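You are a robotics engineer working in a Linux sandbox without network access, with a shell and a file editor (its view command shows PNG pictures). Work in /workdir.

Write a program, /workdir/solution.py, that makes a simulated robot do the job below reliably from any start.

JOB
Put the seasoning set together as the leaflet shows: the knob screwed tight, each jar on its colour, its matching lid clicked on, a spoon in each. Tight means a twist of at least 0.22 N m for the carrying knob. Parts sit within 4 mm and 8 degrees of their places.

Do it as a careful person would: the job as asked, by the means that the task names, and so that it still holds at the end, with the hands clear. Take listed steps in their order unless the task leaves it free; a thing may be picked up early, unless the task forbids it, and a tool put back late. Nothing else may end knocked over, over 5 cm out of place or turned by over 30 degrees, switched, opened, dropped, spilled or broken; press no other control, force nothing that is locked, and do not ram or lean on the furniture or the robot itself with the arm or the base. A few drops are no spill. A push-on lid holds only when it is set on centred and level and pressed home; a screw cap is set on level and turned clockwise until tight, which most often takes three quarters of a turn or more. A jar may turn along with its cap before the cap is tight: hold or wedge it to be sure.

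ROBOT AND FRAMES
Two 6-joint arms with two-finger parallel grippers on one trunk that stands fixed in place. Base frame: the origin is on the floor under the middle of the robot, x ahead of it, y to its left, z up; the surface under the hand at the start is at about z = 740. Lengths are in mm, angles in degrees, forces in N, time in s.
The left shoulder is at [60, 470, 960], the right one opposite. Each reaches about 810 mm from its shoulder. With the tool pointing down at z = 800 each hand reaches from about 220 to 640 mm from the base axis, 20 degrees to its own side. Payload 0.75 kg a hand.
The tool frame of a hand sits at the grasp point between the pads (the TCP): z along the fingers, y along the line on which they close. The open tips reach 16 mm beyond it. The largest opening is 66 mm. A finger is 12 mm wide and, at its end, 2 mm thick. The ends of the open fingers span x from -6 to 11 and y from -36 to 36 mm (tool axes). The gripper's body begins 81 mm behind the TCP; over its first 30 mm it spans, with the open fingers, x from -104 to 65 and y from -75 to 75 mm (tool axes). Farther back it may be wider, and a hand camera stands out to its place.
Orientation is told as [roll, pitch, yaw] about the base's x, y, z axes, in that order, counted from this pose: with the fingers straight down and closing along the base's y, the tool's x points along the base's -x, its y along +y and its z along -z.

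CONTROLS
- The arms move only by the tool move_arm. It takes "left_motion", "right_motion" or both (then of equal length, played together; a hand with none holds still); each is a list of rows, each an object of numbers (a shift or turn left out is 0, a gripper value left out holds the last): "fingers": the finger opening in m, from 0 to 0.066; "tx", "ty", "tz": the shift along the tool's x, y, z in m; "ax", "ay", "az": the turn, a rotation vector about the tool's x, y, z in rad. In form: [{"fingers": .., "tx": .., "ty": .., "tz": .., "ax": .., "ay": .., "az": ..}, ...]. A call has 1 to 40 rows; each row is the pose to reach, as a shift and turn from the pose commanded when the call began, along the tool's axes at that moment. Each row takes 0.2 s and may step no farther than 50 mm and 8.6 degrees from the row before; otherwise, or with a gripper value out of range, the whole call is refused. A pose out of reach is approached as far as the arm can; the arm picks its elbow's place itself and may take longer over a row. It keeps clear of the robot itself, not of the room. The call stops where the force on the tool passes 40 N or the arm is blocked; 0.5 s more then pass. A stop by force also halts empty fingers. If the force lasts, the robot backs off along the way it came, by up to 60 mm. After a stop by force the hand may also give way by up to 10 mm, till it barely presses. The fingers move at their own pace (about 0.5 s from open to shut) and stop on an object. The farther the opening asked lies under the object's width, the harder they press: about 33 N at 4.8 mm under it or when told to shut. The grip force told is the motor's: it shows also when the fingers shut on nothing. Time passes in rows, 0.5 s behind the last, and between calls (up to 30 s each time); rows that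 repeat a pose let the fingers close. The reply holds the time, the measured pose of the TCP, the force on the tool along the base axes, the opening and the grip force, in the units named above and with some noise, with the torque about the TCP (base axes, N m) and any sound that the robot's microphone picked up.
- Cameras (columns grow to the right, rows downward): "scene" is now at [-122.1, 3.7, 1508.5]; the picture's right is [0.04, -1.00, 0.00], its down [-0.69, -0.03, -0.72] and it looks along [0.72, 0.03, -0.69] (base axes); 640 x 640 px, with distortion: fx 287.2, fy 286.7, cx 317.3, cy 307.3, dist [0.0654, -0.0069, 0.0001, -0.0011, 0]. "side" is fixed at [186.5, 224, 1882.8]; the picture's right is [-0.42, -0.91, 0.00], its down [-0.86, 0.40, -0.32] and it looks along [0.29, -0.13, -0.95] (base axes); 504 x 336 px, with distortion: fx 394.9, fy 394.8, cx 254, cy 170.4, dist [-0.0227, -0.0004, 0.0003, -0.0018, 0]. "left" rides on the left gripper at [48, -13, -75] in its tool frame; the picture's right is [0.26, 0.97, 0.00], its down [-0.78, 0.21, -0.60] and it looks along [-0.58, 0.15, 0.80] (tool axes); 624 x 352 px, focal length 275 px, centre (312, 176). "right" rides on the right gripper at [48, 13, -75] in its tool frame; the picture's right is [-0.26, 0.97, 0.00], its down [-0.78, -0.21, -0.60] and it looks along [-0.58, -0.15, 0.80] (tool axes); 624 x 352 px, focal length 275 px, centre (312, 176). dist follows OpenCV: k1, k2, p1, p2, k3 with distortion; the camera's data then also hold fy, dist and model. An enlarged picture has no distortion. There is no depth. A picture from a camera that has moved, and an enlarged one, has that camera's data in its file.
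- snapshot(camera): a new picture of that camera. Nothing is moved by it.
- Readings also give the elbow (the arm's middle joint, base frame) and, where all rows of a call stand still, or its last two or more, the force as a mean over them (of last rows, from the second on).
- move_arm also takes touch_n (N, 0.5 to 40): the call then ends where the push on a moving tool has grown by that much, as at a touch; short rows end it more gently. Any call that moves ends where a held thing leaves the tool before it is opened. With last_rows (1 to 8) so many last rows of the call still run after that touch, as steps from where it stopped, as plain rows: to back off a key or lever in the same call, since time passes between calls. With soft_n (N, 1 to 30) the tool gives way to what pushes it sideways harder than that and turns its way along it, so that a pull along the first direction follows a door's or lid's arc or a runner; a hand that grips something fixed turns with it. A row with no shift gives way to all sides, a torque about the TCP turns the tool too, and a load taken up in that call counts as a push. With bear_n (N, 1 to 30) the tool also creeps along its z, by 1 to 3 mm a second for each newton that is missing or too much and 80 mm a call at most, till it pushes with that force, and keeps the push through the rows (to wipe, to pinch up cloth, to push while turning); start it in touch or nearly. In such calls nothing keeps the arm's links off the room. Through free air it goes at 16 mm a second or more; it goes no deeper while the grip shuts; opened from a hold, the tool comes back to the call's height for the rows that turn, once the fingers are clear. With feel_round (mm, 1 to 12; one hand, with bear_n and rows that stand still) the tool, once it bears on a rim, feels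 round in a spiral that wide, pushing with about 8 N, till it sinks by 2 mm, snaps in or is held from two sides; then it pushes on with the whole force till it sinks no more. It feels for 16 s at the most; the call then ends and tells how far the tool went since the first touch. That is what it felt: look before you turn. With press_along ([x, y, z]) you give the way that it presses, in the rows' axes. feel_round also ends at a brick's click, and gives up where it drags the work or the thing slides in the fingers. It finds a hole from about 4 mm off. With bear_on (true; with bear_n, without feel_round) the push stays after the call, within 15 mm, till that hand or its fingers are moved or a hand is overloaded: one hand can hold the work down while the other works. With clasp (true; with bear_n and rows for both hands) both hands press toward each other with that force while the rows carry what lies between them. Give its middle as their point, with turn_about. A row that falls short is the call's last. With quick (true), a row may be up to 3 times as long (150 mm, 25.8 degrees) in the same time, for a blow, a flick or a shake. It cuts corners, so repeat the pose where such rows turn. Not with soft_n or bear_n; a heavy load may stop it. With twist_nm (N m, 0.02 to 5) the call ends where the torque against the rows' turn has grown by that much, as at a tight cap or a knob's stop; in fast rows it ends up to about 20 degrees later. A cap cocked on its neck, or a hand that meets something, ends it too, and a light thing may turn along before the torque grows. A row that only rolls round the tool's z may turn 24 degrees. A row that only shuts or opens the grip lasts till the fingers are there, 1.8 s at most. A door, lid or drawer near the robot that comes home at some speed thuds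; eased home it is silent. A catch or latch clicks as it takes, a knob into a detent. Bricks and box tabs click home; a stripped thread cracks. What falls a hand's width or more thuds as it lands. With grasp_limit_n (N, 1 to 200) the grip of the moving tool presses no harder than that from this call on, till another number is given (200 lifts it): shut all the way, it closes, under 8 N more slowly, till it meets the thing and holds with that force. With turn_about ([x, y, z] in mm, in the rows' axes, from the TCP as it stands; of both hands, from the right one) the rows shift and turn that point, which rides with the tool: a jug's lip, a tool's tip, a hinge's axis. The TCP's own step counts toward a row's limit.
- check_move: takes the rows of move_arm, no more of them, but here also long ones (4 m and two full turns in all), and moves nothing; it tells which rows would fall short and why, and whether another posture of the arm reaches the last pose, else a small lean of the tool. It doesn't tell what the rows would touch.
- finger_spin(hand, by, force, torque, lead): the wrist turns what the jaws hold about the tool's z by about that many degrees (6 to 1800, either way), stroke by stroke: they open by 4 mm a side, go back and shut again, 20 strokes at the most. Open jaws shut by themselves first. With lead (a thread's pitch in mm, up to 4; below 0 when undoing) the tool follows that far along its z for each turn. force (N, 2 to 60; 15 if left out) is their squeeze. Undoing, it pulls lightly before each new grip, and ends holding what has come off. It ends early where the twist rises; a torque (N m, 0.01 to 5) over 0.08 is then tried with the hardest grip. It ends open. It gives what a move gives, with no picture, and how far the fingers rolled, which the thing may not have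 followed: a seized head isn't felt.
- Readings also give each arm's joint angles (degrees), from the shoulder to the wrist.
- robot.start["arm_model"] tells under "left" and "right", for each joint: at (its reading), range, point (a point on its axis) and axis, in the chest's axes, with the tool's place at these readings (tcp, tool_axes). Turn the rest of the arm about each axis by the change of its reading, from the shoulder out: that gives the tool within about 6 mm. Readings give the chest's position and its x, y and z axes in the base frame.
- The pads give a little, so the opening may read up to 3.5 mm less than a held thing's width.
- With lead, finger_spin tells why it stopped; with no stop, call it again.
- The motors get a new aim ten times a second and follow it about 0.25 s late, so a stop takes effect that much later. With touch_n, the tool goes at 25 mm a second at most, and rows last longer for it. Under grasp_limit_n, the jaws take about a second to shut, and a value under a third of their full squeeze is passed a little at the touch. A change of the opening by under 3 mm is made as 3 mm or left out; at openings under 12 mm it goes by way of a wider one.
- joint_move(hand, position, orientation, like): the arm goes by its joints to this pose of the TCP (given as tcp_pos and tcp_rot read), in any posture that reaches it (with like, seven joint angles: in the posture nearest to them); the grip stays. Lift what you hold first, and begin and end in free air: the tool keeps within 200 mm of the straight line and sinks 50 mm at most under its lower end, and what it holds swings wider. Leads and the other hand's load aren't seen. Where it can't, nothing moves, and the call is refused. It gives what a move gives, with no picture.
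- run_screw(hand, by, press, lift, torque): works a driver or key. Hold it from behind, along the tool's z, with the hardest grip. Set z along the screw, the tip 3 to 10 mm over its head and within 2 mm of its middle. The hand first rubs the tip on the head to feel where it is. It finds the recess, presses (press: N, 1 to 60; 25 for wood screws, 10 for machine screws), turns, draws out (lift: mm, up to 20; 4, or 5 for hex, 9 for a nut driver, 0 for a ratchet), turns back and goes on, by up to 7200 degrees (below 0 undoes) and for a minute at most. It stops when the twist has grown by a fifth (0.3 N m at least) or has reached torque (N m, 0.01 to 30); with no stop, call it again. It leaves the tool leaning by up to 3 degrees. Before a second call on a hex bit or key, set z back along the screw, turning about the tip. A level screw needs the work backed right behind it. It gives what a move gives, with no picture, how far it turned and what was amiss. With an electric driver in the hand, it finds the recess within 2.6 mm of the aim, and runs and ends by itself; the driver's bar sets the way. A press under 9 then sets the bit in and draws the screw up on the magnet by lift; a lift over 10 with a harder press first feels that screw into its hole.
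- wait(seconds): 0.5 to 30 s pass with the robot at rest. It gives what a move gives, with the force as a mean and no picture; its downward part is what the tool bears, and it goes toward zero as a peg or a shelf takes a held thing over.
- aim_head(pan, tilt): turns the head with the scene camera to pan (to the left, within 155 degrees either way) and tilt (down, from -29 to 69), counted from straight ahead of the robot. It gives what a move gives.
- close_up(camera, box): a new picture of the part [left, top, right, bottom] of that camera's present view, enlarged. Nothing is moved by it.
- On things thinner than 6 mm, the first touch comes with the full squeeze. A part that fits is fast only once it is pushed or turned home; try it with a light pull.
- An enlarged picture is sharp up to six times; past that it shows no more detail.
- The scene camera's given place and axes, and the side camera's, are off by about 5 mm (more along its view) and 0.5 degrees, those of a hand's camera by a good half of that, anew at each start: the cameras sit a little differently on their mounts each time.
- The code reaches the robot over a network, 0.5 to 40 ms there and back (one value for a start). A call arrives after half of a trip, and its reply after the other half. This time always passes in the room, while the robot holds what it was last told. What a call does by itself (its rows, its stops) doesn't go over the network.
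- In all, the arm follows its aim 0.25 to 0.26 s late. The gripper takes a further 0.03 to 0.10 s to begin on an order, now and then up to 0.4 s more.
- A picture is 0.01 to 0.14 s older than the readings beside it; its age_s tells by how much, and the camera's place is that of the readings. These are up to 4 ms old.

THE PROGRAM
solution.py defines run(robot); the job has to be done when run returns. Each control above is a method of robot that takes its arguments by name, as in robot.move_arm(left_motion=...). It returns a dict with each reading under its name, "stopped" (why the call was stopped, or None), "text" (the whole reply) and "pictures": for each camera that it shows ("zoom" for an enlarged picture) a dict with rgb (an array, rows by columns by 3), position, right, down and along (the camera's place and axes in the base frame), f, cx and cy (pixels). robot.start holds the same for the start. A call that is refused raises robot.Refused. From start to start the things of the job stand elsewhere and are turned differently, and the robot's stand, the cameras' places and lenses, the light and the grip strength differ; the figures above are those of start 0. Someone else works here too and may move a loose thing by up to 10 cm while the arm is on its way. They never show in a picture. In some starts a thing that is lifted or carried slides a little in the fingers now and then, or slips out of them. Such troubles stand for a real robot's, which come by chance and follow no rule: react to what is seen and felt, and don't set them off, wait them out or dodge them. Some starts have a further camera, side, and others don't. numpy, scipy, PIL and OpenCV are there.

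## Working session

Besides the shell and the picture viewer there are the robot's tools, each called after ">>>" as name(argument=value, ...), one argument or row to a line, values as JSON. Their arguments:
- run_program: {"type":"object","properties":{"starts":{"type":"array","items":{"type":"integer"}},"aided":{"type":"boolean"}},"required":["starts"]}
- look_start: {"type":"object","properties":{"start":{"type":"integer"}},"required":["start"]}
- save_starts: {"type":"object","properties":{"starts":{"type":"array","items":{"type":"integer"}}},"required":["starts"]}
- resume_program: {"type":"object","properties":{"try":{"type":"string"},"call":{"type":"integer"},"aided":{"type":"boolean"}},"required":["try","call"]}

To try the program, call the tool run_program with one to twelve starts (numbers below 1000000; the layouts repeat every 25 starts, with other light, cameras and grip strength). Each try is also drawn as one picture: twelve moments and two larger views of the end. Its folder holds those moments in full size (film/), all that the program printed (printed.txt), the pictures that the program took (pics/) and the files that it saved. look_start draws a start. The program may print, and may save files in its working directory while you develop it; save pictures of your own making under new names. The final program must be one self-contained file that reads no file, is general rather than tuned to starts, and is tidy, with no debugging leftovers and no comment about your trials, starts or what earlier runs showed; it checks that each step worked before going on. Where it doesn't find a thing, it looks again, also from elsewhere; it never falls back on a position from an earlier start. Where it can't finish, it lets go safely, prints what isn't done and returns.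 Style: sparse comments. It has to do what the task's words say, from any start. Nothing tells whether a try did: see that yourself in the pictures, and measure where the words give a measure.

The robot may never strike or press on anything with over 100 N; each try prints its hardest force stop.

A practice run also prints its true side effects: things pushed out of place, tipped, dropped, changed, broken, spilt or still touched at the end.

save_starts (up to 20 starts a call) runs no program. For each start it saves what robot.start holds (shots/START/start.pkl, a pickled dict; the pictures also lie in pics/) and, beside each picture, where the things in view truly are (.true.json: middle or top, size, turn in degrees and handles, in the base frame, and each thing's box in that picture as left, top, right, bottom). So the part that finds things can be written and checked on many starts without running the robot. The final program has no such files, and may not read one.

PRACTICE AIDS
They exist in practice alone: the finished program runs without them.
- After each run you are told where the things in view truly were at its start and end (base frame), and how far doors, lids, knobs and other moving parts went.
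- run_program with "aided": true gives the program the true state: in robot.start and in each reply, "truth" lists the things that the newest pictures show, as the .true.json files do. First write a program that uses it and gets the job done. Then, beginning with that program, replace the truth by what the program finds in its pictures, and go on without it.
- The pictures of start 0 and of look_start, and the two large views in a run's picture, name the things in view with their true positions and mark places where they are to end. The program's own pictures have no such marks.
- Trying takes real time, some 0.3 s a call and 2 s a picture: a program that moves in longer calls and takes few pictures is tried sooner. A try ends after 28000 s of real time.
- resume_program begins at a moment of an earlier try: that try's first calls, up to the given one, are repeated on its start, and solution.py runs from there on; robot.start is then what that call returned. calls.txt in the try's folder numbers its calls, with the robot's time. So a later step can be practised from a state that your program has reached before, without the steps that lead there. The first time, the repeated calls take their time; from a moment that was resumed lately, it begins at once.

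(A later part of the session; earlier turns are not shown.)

```bash
cd /workdir; cat src/40_arm.py; cat work/harness.py; cat work/e12.py; cat work/off.py
```

```text
# ---------------------------------------------------------------- the arms

UPPER_ARM, FOREARM, HAND, ELBOW_BEND = 305.9, 300.0, 199.7, 11.31
LOWEST, HIGHEST = np.array([[-100, -98, 28, -125, 11, -168], [100, 68.5, 165, 125, 121, 168]], float)
SAG = np.array([0, 0.118, 0.086, 0.6, 0.38, 0])           # degrees per N m of the arm's own weight
GIVE = np.array([0, 0.27, 0.25, 2.0, 1.0, 0])             # degrees per N m of a load
FRICTION = np.array([0.13, 0.65, 0.33, 0.1, 0.15, 0.18])  # degrees by which a joint trails its aim
TOOL_DOWN = np.diag([-1.0, 1.0, -1.0])
WIDE = 66.0


class Mishap(Exception):
    """A step that did not work and may be tried again."""


def eased(count):
    """Fractions of a way that start and end gently, about `count` at full pace."""
    steps = np.ones(int(np.ceil(max(count - 1, 0))) + 2)
    steps[[0, -1]] = 0.6, 0.4
    return np.cumsum(steps) / steps.sum()


def gripper_points(width):
    keel = PALM.cloud(4.0)[np.abs(PALM.cloud(4.0)[:, 1]) < 4] * (1, 0, 1)
    return np.vstack([PALM.cloud(10.0), np.unique(keel[keel[:, 2] > -125], axis=0)] + [FINGERS[s].cloud(6.0) + (0, s * width / 2, 0) for s in FINGERS])


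class Arm:
    """One arm. Its joints q are the true ones: the readings plus calibrated offsets."""

    def __init__(self, robot, side):
        self.robot, self.side, self.sign = robot, side, 1 if side == 'left' else -1
        self.shoulder = np.array([60, 470 * self.sign, 960.0])
        self.offset, self.bias, self.way, self.load = np.zeros(6), np.zeros(6), np.zeros(6), 0.0
        self.tool, self.held, self.hold, self.parked, self.clicked = Frame(pose()), None, None, False, False
        self.fingers = {s: Frame(pose(), self.tool, FINGERS[s]) for s in FINGERS}
        self.body = [Frame(pose(), self.tool, PALM), *self.fingers.values()]
        self.read(robot.start)
        self.mount = inv(self.tool.T) @ camera_pose(robot.start['pictures'][side])
        self.camera = Frame(self.mount.copy(), self.tool)
        self.resume()

    def links(self, q):
        """The tool's pose, the joints' axes, the wrist and the elbow."""
        A = rot(2, q[..., 0])
        B = A @ rot(1, q[..., 1] + q[..., 2])
        C = B @ rot(2, q[..., 3])
        R = C @ rot(1, q[..., 4]) @ rot(2, q[..., 5])
        elbow = self.shoulder + (A @ rot(1, q[..., 1] + ELBOW_BEND))[..., 2] * UPPER_ARM
        wrist = elbow + B[..., 2] * FOREARM
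        axes = A[..., 2], A[..., 1], A[..., 1], B[..., 2], C[..., 1], R[..., 2]
        return pose(wrist + R[..., 2] * HAND, R), axes, wrist, elbow

    def radial(self, points):
        return norm((points - self.shoulder)[..., :2])

    def fk(self, q):
        return self.links(q)[0]

    def ik(self, T, stretch=605.5):
        R = T[..., :3, :3]
        w = T[..., :3, 3] - R[..., 2] * HAND - self.shoulder
        d = np.clip(norm(w), np.abs(w[..., 2]) + 20, stretch)
        bend = np.arccos(np.clip((d * d - UPPER_ARM ** 2 - FOREARM ** 2) / (2 * UPPER_ARM * FOREARM), -1, 1))
        lean = np.arccos(w[..., 2] / d) - np.arctan2(FOREARM * np.sin(bend), UPPER_ARM + FOREARM * np.cos(bend))
        M = (rot(2, heading(w)) @ rot(1, (lean + bend) / DEG)).swapaxes(-1, -2) @ R
        return np.stack([heading(w), lean / DEG - ELBOW_BEND, bend / DEG + ELBOW_BEND, heading(M[..., 2]),
                         np.arccos(np.clip(M[..., 2, 2], -1, 1)) / DEG,
                         np.arctan2(M[..., 2, 1], -M[..., 2, 0]) / DEG], -1)

    def reaches(self, T):
        q, wrist = self.ik(T), apply(T, (0, 0, -HAND))
        clear_of_body = (wrist[..., 0] > 170 + 50 * ramp(wrist[..., 2], 1020, 980)) | (self.sign * wrist[..., 1] > 300)
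        return np.all((q > LOWEST) & (q < HIGHEST), -1) & clear_of_body

    def droop(self, q):
        T, axes, wrist, elbow = self.links(q)
        pivots = self.shoulder, self.shoulder, elbow, wrist, wrist, wrist

        def torques(point):
            return np.array([np.cross(UP, point - pivot) @ axis for pivot, axis in zip(pivots, axes)]) * 9.81e-3

        own = 0.9 * (torques(elbow) + torques(wrist)) * (0, 1, 1, 0, 0, 0) + 0.8 * torques(apply(T, (-8, 0, -100)))
        return SAG * own + GIVE * self.load * torques(T[:3, 3])

    def read(self, reply):
        roll, pitch, yaw = reply[self.side + '_tcp_rot']
        reading = pose(reply[self.side + '_tcp_pos'], rot(2, yaw) @ rot(1, pitch) @ rot(0, roll) @ TOOL_DOWN)
        self.q = self.ik(reading, 605.9) + self.offset
        self.tool.T = self.fk(self.q)
        self.width, self.twist = reply[self.side + '_gripper_width'], -reading[:3, 2] @ reply[self.side + '_ft_torque']
        self.clicked |= any(sound in str(reply.get('heard')) for sound in ('click', 'snap'))
        for s, finger in self.fingers.items():
            finger.T = pose((0, s * self.width / 2, 0))
        return reply

    def adjust(self, offset):
        change, self.offset = offset - self.offset, offset
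        self.q, self.goal, self.wish = self.q + change, self.goal + change, self.wish + change
        self.tool.T = self.fk(self.q)

    def aim_for(self, q):
        return self.fk(q - self.offset - self.droop(q) + FRICTION * self.way + self.bias)

    def resume(self):
        """Takes up from where the arm stands, after a call that left its command unknown."""
        self.goal, self.wish, self.synced = self.q, self.q + self.bias, False
        self.aim = self.aim_for(self.q)

    def sync(self):
        """Makes the robot's commanded pose known again by an absolute move."""
        aim = self.aim_for(self.goal)
        turn = Rotation.from_matrix(aim[:3, :3] @ TOOL_DOWN).as_euler('xyz', degrees=True)
        like = np.insert(self.goal * [-self.sign, 1, 1, -self.sign, 1, -self.sign], 2, 0)
        try:
            self.read(self.robot.joint_move(hand=self.side, position=aim[:3, 3].tolist(), orientation=turn.tolist(),
                                            like=like.tolist()))
            self.aim, self.synced = aim, True
        except self.robot.Refused:
            pass

    def send(self, aims, width=None, **options):
        """Commands these poses in one call; tells what cut it short, if anything did."""
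        rows = []
        for aim in aims:
            twist = to_twist(inv(self.aim) @ aim) * [1e-3, 1e-3, 1e-3, 1, 1, 1]
            rows.append(dict(zip(('tx', 'ty', 'tz', 'ax', 'ay', 'az'), twist.tolist())))
            if width is not None:
                rows[-1]['fingers'] = float(np.clip(width, 0, WIDE)) / 1000
        reply = self.read(self.robot.move_arm(**{self.side + '_motion': rows}, **options))
        self.aim, self.parked = aims[-1], False
        stopped = reply['stopped'] or next((key for key in reply if 'out of reach' in key), None)
        if stopped:
            self.load = max(self.load, 0)
            self.resume()
        return stopped

    def follow(self, path, width=None):
        """Runs through joint positions, aiming so as to make up for sag and friction."""
        aims = [self.aim]
        for q in path:
            change = q + self.bias - self.wish
            self.way = np.where(np.abs(change) > 0.015, np.sign(change), self.way)
            self.goal, self.wish, last = q, q + self.bias, aims[-1]
            step = to_twist(inv(last) @ self.aim_for(q))
            parts = int(max(norm(step[:3]) / 48, norm(step[3:]) / DEG / 8.3)) + 1
            aims += [last @ from_twist(step * (k + 1) / parts) for k in range(parts)]
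        aims = aims[1:]
        while aims:
            count = next((k for k, aim in enumerate(aims[:40]) if norm(to_twist(inv(self.aim) @ aim)[3:]) > 2.7), 40)
            stopped = self.send(aims[:count], width)
            if stopped or norm((self.aim_for(self.q) - self.aim)[:3, 3]) > 25:
                self.resume()
                self.sync()
                raise Mishap(f'the {self.side} arm did not get through: {stopped or "it fell short"}')
            aims = aims[count:]

    def straight(self, q, end, pace=30.0):
        """Joint positions that lead the tool from q to a pose in a straight line."""
        start = self.fk(q)
        step = to_twist(inv(start) @ end)
        count = max(norm(step[:3]) / pace, norm(step[3:]) / DEG / (pace / 5))
        path = self.ik(np.array([start @ from_twist(step * s) for s in eased(count)]), 601)
        return list(np.clip(q + wrap(path - q), LOWEST - (9, 1, 9, 40, 99, 2), HIGHEST + (9, 1, 9, 40, 0, 2)))

    def swing(self, a, b):
        """Joint positions from a to b, each joint at an even pace."""
        poses = self.fk(np.linspace(a, b, 13))
        steps = np.array([to_twist(inv(p) @ r) for p, r in zip(poses, poses[1:])])
        count = 12 * max(norm(steps[:, :3]).max() / 42, norm(steps[:, 3:]).max() / DEG / 7.5, abs(b[2] - a[2]) / 100)
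        return [a + (b - a) * s for s in eased(count * (1 + 3 * self.load))]

    def move(self, T, pace=30.0, width=None):
        self.follow(self.straight(self.goal, T, pace), width)

    def lift(self, by, pace=15.0, aside=0):
        self.move(shifted(self.fk(self.goal), by * UP + aside), pace)

    def roll(self, to, pace, **options):
        """Turns the last joint alone to that angle; tells why it stopped, if it did."""
        turn = to - self.goal[5]
        aims = self.aim @ flat(0, 0, turn * eased(abs(turn) / pace), 0)
        self.goal, self.wish = self.goal + np.eye(6)[5] * turn, self.wish + np.eye(6)[5] * turn
        return self.send(aims, **options)

    def press(self, force):
        """Pushes straight down by aiming beyond the goal as far as that force would bend the arm."""
        start, end, aims = self.load, -force / 9.81, []
        for self.load in start + (end - start) * eased(3 * abs(end - start)):
            aims.append(self.aim_for(self.goal))
        return self.send(aims)

    def miss(self, point=(0, 0, 10)):
        return apply(self.tool.T, point) - apply(self.fk(self.goal), point)

    def trim(self, point=(0, 0, 10), gain=0.7):
        """Lets waist, shoulder and wrist make up, in the next move, for what the point now misses."""
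        joints = [0, 1, 4]
        nudged = apply(self.fk(self.goal + np.eye(6)[joints]), point) - apply(self.fk(self.goal), point)
        change = np.linalg.solve(nudged @ nudged.T + 0.3 * np.eye(3), nudged @ -np.maximum(self.miss(point), (-9, -9, -3)))
        self.bias[joints] += np.clip(gain * change, -1.5, 1.5)

    def rest(self):
        """Stops pressing: aims at where the tool is."""
        self.goal, self.wish, self.way = self.q, self.q + self.bias, np.zeros(6)
        self.follow([self.goal])

    def grip(self, width):
        self.send([self.aim], width)
        for _ in range(3):
            before = self.width
            if abs(before - width) < 2.5:
                break
            self.send([self.aim])
            if abs(self.width - before) < 0.4:
                break

    def view(self, points=None, zoom=2.5):
        """A picture from the hand camera, enlarged round the points if any are given."""
        if points is None:
            picture = self.robot.snapshot(camera=self.side)['pictures'][self.side]
        else:
            P = apply(inv(self.camera.world), points)
            box = crop(P[:, :2] / np.maximum(P[:, 2:], 20) * 275 + (312, 176), (624, 352), zoom)
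            picture = self.robot.close_up(camera=self.side, box=box)['pictures']['zoom']
        return View(picture, self.camera, [*self.fingers.values(), *self.other.body])

    def view_from(self, T, picture=None):
        """A view that stays where it is, with the tool at T; blank if no picture is given."""
        tool = Frame(T.copy())
        picture = picture or {'rgb': np.zeros((352, 624, 3)), 'f': 275, 'cx': 312, 'cy': 176}
        return View(picture, Frame(self.camera.T, tool), [Frame(f.T, tool, f.shape) for f in self.fingers.values()])

    def still(self):
        picture = self.view().picture
        return self.view_from(self.tool.T, picture)

    def outline(self, T, width, held=True):
        """Points on the gripper, the forearm and what is held, for these tool poses."""
        parts = [gripper_points(width)]
        if held and self.held:
            parts.append(apply(self.held.T, self.held.shape.cloud(7.0)))
        _, _, wrist, elbow = self.links(self.ik(T))
        line = wrist[..., None, :] + (elbow - wrist)[..., None, :] * np.linspace(0, 1, 16)[:, None]
        forearm = [line + corner for corner in itertools.product((-25, 25), (-25, 25), (-40, 30))]
        return np.concatenate([apply(T, np.vstack(parts)), line - 40 * UP] + forearm, -2)

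    def gap(self, points):
        """How near each set of points comes to this arm, up to 40 mm."""
        tree = cKDTree(self.outline(self.tool.T, self.width))
        return np.minimum(tree.query(points, distance_upper_bound=40)[0].min(-1), 40)


# ---- development harness
import sys, os, pickle, time, traceback, json
np.set_printoptions(precision=2, suppress=True, linewidth=200)
class Counted:
    def __init__(s, robot, n=0): s._r=robot; s.n=n; s.last=robot.start; s.truth=robot.start.get('truth'); s.secs=0
    def __getattr__(s, k):
        v=getattr(s._r,k)
        if k in('start','Refused') or not callable(v): return v
        def f(**a):
            s.n+=1; t=time.time()
            try: r=v(**a)
            finally: s.secs+=time.time()-t
            if 'left_tcp_pos' in r: s.last=r
            if k=='snapshot' and s.n<3: log(k,list(r))
            if r.get('truth') is not None: s.truth=r['truth']
            if r.get('stopped'):
                log(f'[{s.n}] STOP',r['stopped'])
                if 'torque grew' not in r['stopped']: print(f'[{s.n}] STOP',r['stopped'][:90])
            if r.get('heard'):
                log(f'[{s.n}] SOUND',r['heard'])
                if r['heard']!='snap': print(f'[{s.n}] SOUND',r['heard'])
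            return r
        return f
MOVES=[]
_send=Arm.send
def send_(self,aims,width=None,**o):
    stop=_send(self,aims,width,**o);r=self.robot.last
    if stop and not r['stopped']: print('SHORT',self.robot.n,self.side,self.q.round(),(self.aim_for(self.q)-aims[-1])[:3,3].round(),r['text'][:r['text'].find('t: ')][:200]);log('SHORT',self.robot.n)
    if norm((self.aim_for(self.q)-aims[-1])[:3,3])>25 and not r['stopped']: print('FAR',self.robot.n,self.side,(self.aim_for(self.q)-aims[-1])[:3,3].round(),self.q.round(),r['text'][:r['text'].find('t: ')][:200])
    MOVES.append(dict(n=self.robot.n,side=self.side,goal=self.goal.copy(),q=self.q.copy(),way=self.way.copy(),bias=self.bias.copy(),rows=len(aims),F=r[self.side+'_ft_force'],M=r[self.side+'_ft_torque'],w=self.width,held=self.held and self.held.kind,t=r['t'],miss=self.tool.T[:3,3]-self.fk(self.goal)[:3,3]))
    return stop
Arm.send=send_
QUIET=set()
def note_(self,tag,view,outlines,*extra):
    n=self.robot.n;sup=[]
    if view is not None:
        im=np.ascontiguousarray(view.rgb[...,::-1])
        for o in outlines:
            if o.view is not view: continue
            o.place(); sup.append(round(o.support(),2))
            for p in o.uv[::2]:
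                q=p*16
                if np.abs(q).max()<1e6: cv2.circle(im,(int(q[0]),int(q[1])),12,(0,255,0),-1,cv2.LINE_AA,4)
        cv2.putText(im,f'{n} {tag}',(5,im.shape[0]-8),0,.7,(0,0,255),2)
        note_.k=getattr(note_,'k',0)+1
        if im.shape[1]<1000: cv2.imwrite(f'n{n:04d}_{note_.k%10}.jpg',im)
    tr=[t for t in self.robot.truth or [] if 'base' in t['name']]
    if tr:
        now=np.r_[tr[0]['centre'][:2],tr[0]['yaw']]
        if np.abs(now-getattr(note_,'stand',0)).max()>1.5: note_.stand=now;log('   true stand',now,'est',self.stand.pos[:2].round(1))
    log(f'[{n}]',tag,*sup,*[np.round(e/[1,1,1,DEG,DEG,DEG],1) if isinstance(e,np.ndarray) and e.shape==(6,) else e for e in extra])
def log(*a):
    with open('log.txt','a') as f: print(*a,file=f)
Eyes.note=note_
def _named():
    d={('g',k):v for k,v in globals().items() if isinstance(v,(type,Shape)) or k=='TRUNK'}
    d.update({('s',k):v for k,v in SHAPES.items()});d.update({('f',k):v for k,v in FINGERS.items()});return d
def checkpoint(job,tag):
    ids={id(v):k for k,v in _named().items()};ids[id(job.robot)]=('r',0)
    class P(pickle.Pickler):
        def persistent_id(s,o): return ids.get(id(o))
    with open(f'cp_{tag}.pkl','wb') as f: P(f).dump((job.robot.n,job))
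    save_map(job,tag)
    log(f'== {tag} call {job.robot.n} t={job.robot.last["t"]} real={time.time()-T0:.0f} incalls={job.robot.secs:.0f}')
def save_map(job,tag):
    h=job.heights();cl=np.maximum(job.clutter,SURROUNDINGS)
    im=np.dstack([job.surface*110+60*job.reserved,np.clip((h-cl)*1.2+70*(h>cl),0,255),np.clip(cl*.8+50*(cl>0),0,255)]).astype(np.uint8)
    cv2.imwrite(f'map_{tag}.png',im[::-1,::-1])
def restore(robot,path):
    r=Counted(robot);names=_named();names[('r',0)]=r
    class U(pickle.Unpickler):
        def persistent_load(s,k): return names[tuple(k)]
    r.n,job=U(open(path,'rb')).load()
    for t in job.spoons+list(job.parts.values()): t.__dict__.pop("looks",0);t.__dict__.setdefault("lost_at",None);t.not_at=[x for x in t.__dict__.get("not_at",[]) if len(x)==2];t.__dict__.setdefault('not_at',[]);t.__dict__.setdefault('doubtful',False);t.__dict__.setdefault('place',None)
    job.wanted=();job.__dict__.setdefault('failures',0);job.__dict__.setdefault('random',np.random.default_rng(0))
    job.guard=job.parts['guard']
    for a in job.arms:
        a.clicked=False
        if robot.start: a.read(robot.start)
    return job
T0=time.time()
def run(robot):
    try: experiment(robot)
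    except Exception: print(' <'.join(f'{f.name}:{f.lineno}' for f in traceback.extract_tb(sys.exc_info()[2])[::-1]),repr(sys.exc_info()[1]))
    finally: pickle.dump(MOVES,open('moves.pkl','wb'))
def truth(job,*names):
    job.robot.snapshot(camera='scene')
    print([(t['name'][:8],*map(int,t['centre']),t['yaw'],t.get('tilt')) for t in job.robot.truth if any(n in t['name'] for n in names)])
def brief(r):
    t=r['text'];return t[:t.find('left_tcp_pos')][:600].replace('\n',' ')

Job.passed=lambda job,name: checkpoint(job,name.replace('spoon in the','spoon').replace(' ','_'))
def failed_(job,m):
    log('** FAILED',repr(m))
    if not isinstance(m,Mishap): print(' <'.join(f'{f.name}:{f.lineno}' for f in traceback.extract_tb(m.__traceback__)[::-1]))
Job.failed=failed_
_recover=Job.recover
def recover_(job):
    log('** recover');recover_.k=getattr(recover_,'k',0)+1;checkpoint(job,f'rec{recover_.k}');print(f'  [{job.robot.n}]',end=' ');_recover(job)
Job.recover=recover_
BASES={0: [511, -15], 1: [535, -47], 2: [524, 28], 3: [470, 38], 4: [480, -90], 5: [563, -3], 6: [386, 18], 7: [541, -167], 8: [534, -43], 9: [629, -101], 10: [547, -180], 11: [508, 53], 12: [567, -78], 13: [529, -70], 14: [504, -57]}
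def layout(robot):
    t=[t for t in robot.start['truth'] if 'base' in t['name']][0]['centre']
    return min(BASES,key=lambda s:abs(BASES[s][0]-t[0])+abs(BASES[s][1]-t[1]))
def until(job,name):
    steps=job.steps
    class Done(Exception): pass
    def st():
        r=steps()
        if r[0][0]==name: raise Done
        return r
    job.__class__.steps_=job.__class__.steps
    Job.steps=lambda self: st()
    try: job.assemble()
    except Done: pass
    finally: Job.steps=Job.steps_
def true_of(job,name):
    job.robot.snapshot(camera='scene')
    return [(*map(round,t['centre']),t['yaw'],t.get('tilt')) for t in job.robot.truth if name in t['name']]
def experiment(robot):
    job=Job(Counted(robot));done=job.assemble();job.withdraw();print('done' if done else [n for n,_ in job.steps()],f'real {time.time()-T0:.0f}')
import glob,os
os.makedirs('/tmp/off',exist_ok=True);os.chdir('/tmp/off')
exec(''.join(open(f).read() for f in sorted(glob.glob('/workdir/src/*.py')))+open('/workdir/work/harness.py').read())
class NoRobot: start={}
def load(run,tag): return restore(NoRobot(),f'/workdir/runs/{run}/cp_{tag}.pkl')
def save(n,im): cv2.imwrite(n,im[...,::-1])
exec(open('/workdir/work/fall.py').read().split("def patch")[1].join(['def patch','']))
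def picture(run,n):
    f=[f for f in glob.glob(f'/workdir/runs/{run}/pics/{n:03d}_*.json') if 'true' not in f][0]
    D=json.load(open(f));D['rgb']=cv2.imread([x for x in glob.glob(f[:-4]+'*') if not x.endswith('json')][0])[...,::-1];D['name']=f.split('_')[-1][:-5];return D
def hand_view(job,run,n):
    D=picture(run,n);arm=job.left if D['name']=='left' else job.right
    arm.locate(camera_pose(D)@inv(arm.mount));return arm.view_from(arm.tool.T,D)
def head_view(job,run,n):
    return View(mosaic([picture(run,n+k) for k in range(len(job.tiles))]),job.head,[TRUNK])

def _locate(self,reading):
    self.q = self.ik(reading, 605.9) + self.offset;self.tool.T = self.fk(self.q)
Arm.locate=_locate
def pic_no(run,n):
    calls=[int(l.split()[0]) for l in open(f'/workdir/runs/{run}/calls.txt') if l.split()[-1] in('snapshot','close_up')]
    nums=sorted(int(os.path.basename(f)[:-4].split('_')[0]) for f in glob.glob(f'/workdir/runs/{run}/pics/*.png'))
    nums=[k for k in nums if k>0]
    return nums[max(i for i,c in enumerate(calls) if c<=n)]
def picture(run,n):
    f=[f for f in glob.glob(f'/workdir/runs/{run}/pics/{n:03d}_*.json') if 'true' not in f][0]
    D=json.load(open(f));D['rgb']=cv2.imread([x for x in glob.glob(f[:-4]+'*') if not x.endswith('json')][0])[...,::-1];D['name']=f.split('_')[-1][:-5];return D
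```

```bash
cd /workdir; cat src/60_eyes.py
```

```text
# ---------------------------------------------------------------- getting about and keeping track of things

TURNS = np.arange(0, 360, 7.5)


def strain(q, load=0.0):
    """How awkward a posture is. With the elbow nearly straight, friction reads as a large force."""
    return (q[..., 5] / 130) ** 2 + (q[..., 3] / 70) ** 2 + (np.maximum(58 + 50 * load - q[..., 2], 0) / 14) ** 2


class Eyes:
    """Knows where the things and the obstacles are, and moves the hands between them."""

    def __init__(self, robot):
        self.robot = robot
        self.arms = self.left, self.right = Arm(robot, 'left'), Arm(robot, 'right')
        self.left.other, self.right.other = self.right, self.left
        self.things, self.missing, self.wanted, self.head = [], [], (), None
        self.surface, self.clutter = np.zeros(CELLS, np.uint8), np.zeros(CELLS, np.float32)
        self.failures, self.random = 0, np.random.default_rng(0)

    def varied(self, cost):
        """Costs that are shaken more after each failure, so that a new try differs from the last."""
        return cost + min(self.failures, 3) * 1.2 * self.random.random(np.shape(cost))

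    def others(self, thing):
        return [t for t in self.things if t is not thing]

    def holder(self, thing):
        return next((arm for arm in self.arms if arm.tool in thing.chain()), None)

    def heights(self, without=()):
        clouds = [apply(t.world, t.shape.cloud()) for t in self.things if not self.holder(t) and t not in without]
        return np.max([SURROUNDINGS, self.clutter, stamped(np.vstack(clouds + [np.zeros((1, 3))]))], 0)

    def relief(self, without=(), arm=None):
        heights = self.heights(without)
        if arm is not None and not arm.parked:
            heights = np.maximum(heights, grown(stamped(arm.outline(arm.tool.T, arm.width)), 8))
        return Relief(heights)

    def route(self, arm, T, width):
        """The rise, swing and fall that lead to a pose over everything in the way, no higher than needed."""
        relief, ends = self.relief(), np.array([arm.goal, arm.ik(T, 601)])
        poses, routes = arm.fk(ends), []
        for level in [*np.arange(poses[:, 2, 3].min(), 1100, 15), 1100, 1150]:
            rise, fall = ([q] + (arm.straight(q, pose((*P[:2, 3], level), P[:3, :3])) if level > P[2, 3] + 1 else [])
                          for q, P in zip(ends, poses))
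            swing = arm.swing(rise[-1], fall[-1])
            points = arm.outline(arm.fk(np.linspace(rise[-1], fall[-1], 2 * len(swing))), width)
            if relief.open(points).all() or level >= 1100:
                gaps = arm.other.gap(np.concatenate([arm.outline(arm.fk(np.array(rise + fall)), width), points]))
                routes.append((gaps.min() - min(gaps[0], gaps[len(rise)]), gaps.min(), rise[1:], swing, fall[-2::-1]))
                if routes[-1][0] > -3:
                    break
        loss, gap, *parts = max(routes, key=lambda r: r[0])
        if loss < -3 and gap < 15:
            raise Mishap(f'the {arm.other.side} arm is in the way')
        return parts

    def travel(self, arm, T, width=None):
        rise, swing, fall = self.route(arm, T, max(arm.width, width or 0))
        arm.bias = np.zeros(6)
        if not arm.synced or width is not None and abs(width - arm.width) > 2:
            arm.follow(rise)
            rise = []
        if not arm.synced:
            arm.sync()
        arm.follow(rise + swing + fall, width)
        if norm(arm.miss()) > 11 + 20 * arm.load:
            arm.resume()
            raise Mishap(f'the {arm.side} arm did not arrive')

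    def park(self, *arms):
        for arm in sorted(arms, key=lambda a: -a.tool.pos[2]):
            if not arm.parked:
                self.travel(arm, pose((300, 560 * arm.sign, 1040), TOOL_DOWN), None if arm.held else WIDE)
                arm.parked = True

    def viewpoints(self, arm, point, distance, tilts, spins=(0,)):
        """Poses from which the hand camera sees the point clear of the fingers, and their costs."""
        spot = apply(arm.camera.T, distance * unit((0, -0.33, 1)))
        grid = np.array(list(itertools.product(TURNS[::2], tilts, spins)), float)
        R = rot(2, grid[:, 0]) @ rot(1, 180 - grid[:, 1]) @ rot(2, grid[:, 2])
        poses = pose(point - R @ spot, R)
        poses = poses[arm.reaches(poses)]
        poses = poses[self.relief(arm=arm.other).open(arm.outline(poses, WIDE))]
        return poses, strain(arm.ik(poses))

    def overview(self):
        """The whole work area, joined from enlarged pictures of the head camera."""
        self.park(*self.arms)
        if self.head is None:
            self.robot.aim_head(pan=0, tilt=45)
            picture = self.robot.snapshot(camera='scene')['pictures']['scene']
            self.head = Frame(camera_pose(picture))
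            view = View(picture, self.head)
            uv = view.project(list(itertools.product((185, 810), (-590, 620), (TABLE, TABLE + 110))))
            lo, hi, side = np.maximum(uv.min(0), 0), np.minimum(uv.max(0), view.size), round(view.f / 2)
            columns, rows = (np.linspace(a, b - side, int(np.ceil((b - a - 8) / (side - 8)))) for a, b in zip(lo, hi))
            self.tiles = [[int(x), int(y), int(x) + side, int(y) + side] for x in columns for y in rows]
        tiles = [self.robot.close_up(camera='scene', box=box)['pictures']['zoom'] for box in self.tiles]
        return View(mosaic(tiles), self.head, [TRUNK])

    def group(self, thing):
        """The thing and all that it carries."""
        return [t for t in self.things if thing in t.chain()]

    def lose(self, thing):
        for each in self.group(thing):
            each.attach(None)
            if not each.doubtful:
                each.doubtful, each.lost_at, each.not_at = True, each.middle, []
            self.things.remove(each)
            self.missing.append(each)

    def take_stock(self, view, needed=FOUND):
        """Searches the view for all that is missing."""
        absent = set()
        for thing in list(self.missing):
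            last = thing.T
            score = 0 if thing.name in absent else search([view], thing, self.things, self.surface)
            if score > needed - (0.1 + 0.04 * min(self.failures, 2)) * (thing in self.wanted):
                self.missing.remove(thing)
                self.things.append(thing)
                if not thing.doubtful:
                    self.clutter = unexplained(self.clutter, [thing])
                thing.doubtful |= score < SURE or thing.upright == (thing.kind == 'spoon')
                self.note('found ' + thing.name, view, [Outline(view, thing, self.things)], thing.middle.round())
            else:
                thing.T = last
                absent.add(thing.name)

    def track(self, view, thing, reach=120):
        """Follows a large thing, with all that it carries, that may have been pushed; tells how well it then fits."""
        last, results = thing.T, []
        for turn, radius in [(0, 8)] + [(turn, reach) for turn in (0, 9, -9, 18, -18, 27, -27, 36, -36, 45)]:
            thing.T = last @ flat(0, 0, turn, 0)
            for shift in (radius, 4):
                outlines, _ = fit([(view, self.group(thing), shift)], {thing: freedom((shift, shift, 0.5), (0.2, 0.2, 3))}, self.things)
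            results.append((support(outlines), thing.T))
            if results[-1][0] > 0.6:
                break
        score, thing.T = max(results, key=lambda r: r[0])
        return score

    def survey(self):
        """Checks from the head that the loose things are where they were, and searches for those that are not."""
        view = self.overview()
        for thing in [t for t in self.things if t.parent is None]:
            last = thing.T
            if thing.kind in ('stand', 'rack', 'peg board'):
                self.track(view, thing)
            elif thing.pos[2] < TABLE + 50 and view.visible(apply(last, thing.shape.cloud(6.0)), self.others(thing)).mean() > 0.75:
                if refine([view], thing, self.others(thing)) < FOUND - 0.05:
                    thing.T = last
                    self.lose(thing)
        self.take_stock(view)
        return view

    def hunt(self, things, overview, enough=any):
        """Searches with the hand cameras until enough of the things turn up, first where the head cannot see."""
        near = (grown(self.surface, 15) > 0) & (grown(self.heights(), 0) < 30)
        spots = GRID[::10, ::10][near[::10, ::10]] + 12 * UP
        spots = spots[np.all((spots[:, :2] > AREA[0]) & (spots[:, :2] < AREA[1]), 1)]
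        worth = np.where(overview.visible(spots, self.things, -8.0), 0.01, 1.0)
        for thing in things:
            if thing.lost_at is not None:
                worth += 0.3 * (norm((spots - thing.lost_at)[:, :2]) < 110)
        close = norm(spots[:, None] - spots) < 90
        for _ in range(14):
            if enough(thing in self.things for thing in things):
                return
            i = np.argmax((close @ worth) * (worth > 0.3 * worth.max()))
            arm = min(self.arms, key=lambda a: a.radial(spots[i]))
            self.park(arm.other)
            poses, cost = self.viewpoints(arm, spots[i], 260, (0, 15, 30, 45), (-60, 0, 60))
            poses, cost = poses[np.argsort(cost)[:70]], np.sort(cost)[:70]
            seen = [view.visible(spots[close[i]], self.things, -4.0) & view.inside(view.project(spots[close[i]]), 30)
                    for view in map(arm.view_from, poses)]
            if seen:
                best = np.argmax(np.dot(seen, worth[close[i]]) / (1 + 0.05 * cost))
                self.travel(arm, poses[best], WIDE)
                self.take_stock(arm.still(), FOUND + 0.05)
                worth[np.flatnonzero(close[i])[seen[best]]] *= 0.01
            worth[close[i]] *= 0.5

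    def look_at(self, arm, thing, near=np.zeros((0, 4, 4))):
        """Brings the hand's camera to see the thing: from one of the near poses if they will do, else from a new side."""
        near = near[arm.reaches(near)]
        near = near[self.relief(arm=arm.other).open(arm.outline(near, WIDE))]
        poses, cost = self.viewpoints(arm, thing.middle, 210, (0, 15, 30, 45, 55), (-60, 0, 60))
        cost += 7 + 3 * poses[:, 2, 2] + 6 * ramp(norm((poses @ arm.camera.T)[:, :3, 3] - arm.camera.pos), 170, 60)
        best = np.argsort(cost)[:40]
        poses, cost = np.concatenate([near, poses[best]]), np.r_[0.1 * np.arange(len(near)), cost[best]]
        if not len(poses):
            raise Mishap(f'the {arm.side} hand cannot get a view of the {thing.name}')
        points = apply(thing.world, thing.shape.cloud(thing.shape.radius / 3))
        seen = [(view.visible(points, self.others(thing), -1.0) & view.inside(view.project(points), 12)).mean()
                for view in map(arm.view_from, poses)]
        self.travel(arm, poses[np.argmin(self.varied(cost) + 14 * ramp(np.array(seen), 0.8, 0))], WIDE)

    def examine(self, thing):
        """Settles how a thing rests by looking at it closely from two sides."""
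        arm, views = min(self.arms, key=lambda a: a.radial(thing.pos)), []
        self.park(arm.other)
        for _ in range(2):
            self.look_at(arm, thing)
            views.append(arm.still())
        if self.failures:
            self.clutter = carve(self.clutter, views, self.things)
        last = thing.T
        score = settle(views, thing, self.others(thing))
        for view in views:  #!
            self.note('examine ' + thing.name, view, [Outline(view, thing, self.things)], round(score, 2), thing.middle.round(), thing.axis.round(2))
        if score < FOUND - 0.03 * min(self.failures, 3):
            thing.T = last
            thing.not_at.append((thing.middle, max(score, 0) / SURE))
            self.lose(thing)
            raise Mishap(f'the {thing.name} is not where it seemed to be')
        thing.doubtful = False

    def locate(self, *things):
        """One of these things, searched for if need be."""
        if not any(thing in self.things for thing in things):
            self.wanted = things
            self.hunt(things, self.survey())
        found = [thing for thing in things if thing in self.things]
        if not found:
            raise Mishap(f'the {things[0].name} is nowhere to be seen')
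        return found

    def calibrate_camera(self, arm):
        """Finds where the camera sits on the hand from the look of the open fingers."""
        picture = self.robot.close_up(camera=arm.side, box=[170, 50, 454, 210])['pictures']['zoom']
        results = []
        for depth in (0, -3.5, 3.5, -7, 7):
            arm.camera.T = arm.mount @ pose((0, 0, depth))
            outlines, _ = fit([(View(picture, arm.camera), list(arm.fingers.values()), 6)],
                              {arm.camera: freedom((2.5, 2.5, 3.5), 0.2)})
            results.append((support(outlines), arm.camera.T))
        arm.camera.T = max(results, key=lambda r: r[0])[1]

    def solve_offsets(self, sightings, overview):
        """Finds the joints' offsets from where the tools were seen to be, and shifts the scene to suit."""
        centre = flat(500, 0)
        prior = np.r_[np.tile((1, 1, 1, 3, 3, 3), 2), 10, 10, 1]

        def shift(x):
            return centre @ flat(*x[12:], 0) @ inv(centre)

        def misfit(x):
            rows = [x / prior]
            for arm, reading, view, whiten in sightings:
                tool = arm.fk(reading + (x[:6] if arm is self.left else x[6:12]))
                rows.append(whiten @ to_twist(inv(shift(x) @ view.camera.parent.T) @ tool))
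            return np.concatenate(rows)

        x = least_squares(misfit, np.zeros(15), loss='soft_l1', f_scale=2).x
        for frame in self.things + [overview.camera] + [s[2].camera.parent for s in sightings]:
            frame.T = shift(x) @ frame.T
        self.left.adjust(x[:6])
        self.right.adjust(x[6:12])

    def calibrate_arms(self, stand, overview):
        """Looks at the things from several postures to learn the joints' offsets; returns the views."""
        sightings = []
        for arm in self.arms:
            self.park(arm.other)
            marks = sorted((t for t in self.things if t.kind in ('lid', 'guard', 'rack')), key=lambda t: arm.radial(t.pos))
            poses, first = [], []
            for mark in [stand] + marks[:3 if arm is self.right else 2]:
                found, cost = self.viewpoints(arm, mark.pos + 25 * UP, 270, (0, 15, 30, 45), (-70, 0, 70))
                cost += 3 * (found[:, 2, 3] < TABLE + POST_TOP + 15)
                poses += list(found[np.argsort(cost)][np.sort(cost) < 3])
                first = first or len(poses)
            q, chosen = arm.ik(np.array(poses)) * (2, 1.5, 1.5, 1, 1, 0.7), [0]
            while len(chosen) < 7:
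                chosen.append(np.argmax(norm(q[:first if len(chosen) < 4 else None, None] - q[chosen]).min(1)))
            for k, i in enumerate(chosen[:2] + sorted(chosen[2:], key=lambda i: q[i, 5] * np.sign(-q[chosen[1], 5]))):
                with contextlib.suppress(Mishap):
                    self.travel(arm, poses[i], WIDE)
                view = arm.still()
                tool, bodies = view.camera.parent, [stand] if k < 2 else self.things
                for radius in (50 if k < 2 else 20, 0):
                    outlines, spread = fit([(view, bodies, radius)], {tool: freedom(8, 3)}, self.things)
                self.note('calibrate', view, outlines)
                if support(outlines) > 0.5:
                    whiten = np.linalg.inv(np.linalg.cholesky(2 * spread[tool] + freedom(0.8, 0.2) ** 2))
                    sightings.append((arm, arm.q - arm.offset, view, whiten))
                    self.solve_offsets(sightings, overview)
            if sum(s[0] is arm for s in sightings) < 5:
                raise Mishap(f'the things do not look right from the {arm.side} hand')
        views = [s[2] for s in sightings]
        fit([(view, self.things, 0) for view in views + [overview]],
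            {self.head: freedom(4, 0.4), **{t: t.resting(3) for t in self.things}, **{v.camera.parent: freedom(2, 0.5) for v in views}})
        self.solve_offsets(sightings, overview)
        return views
```

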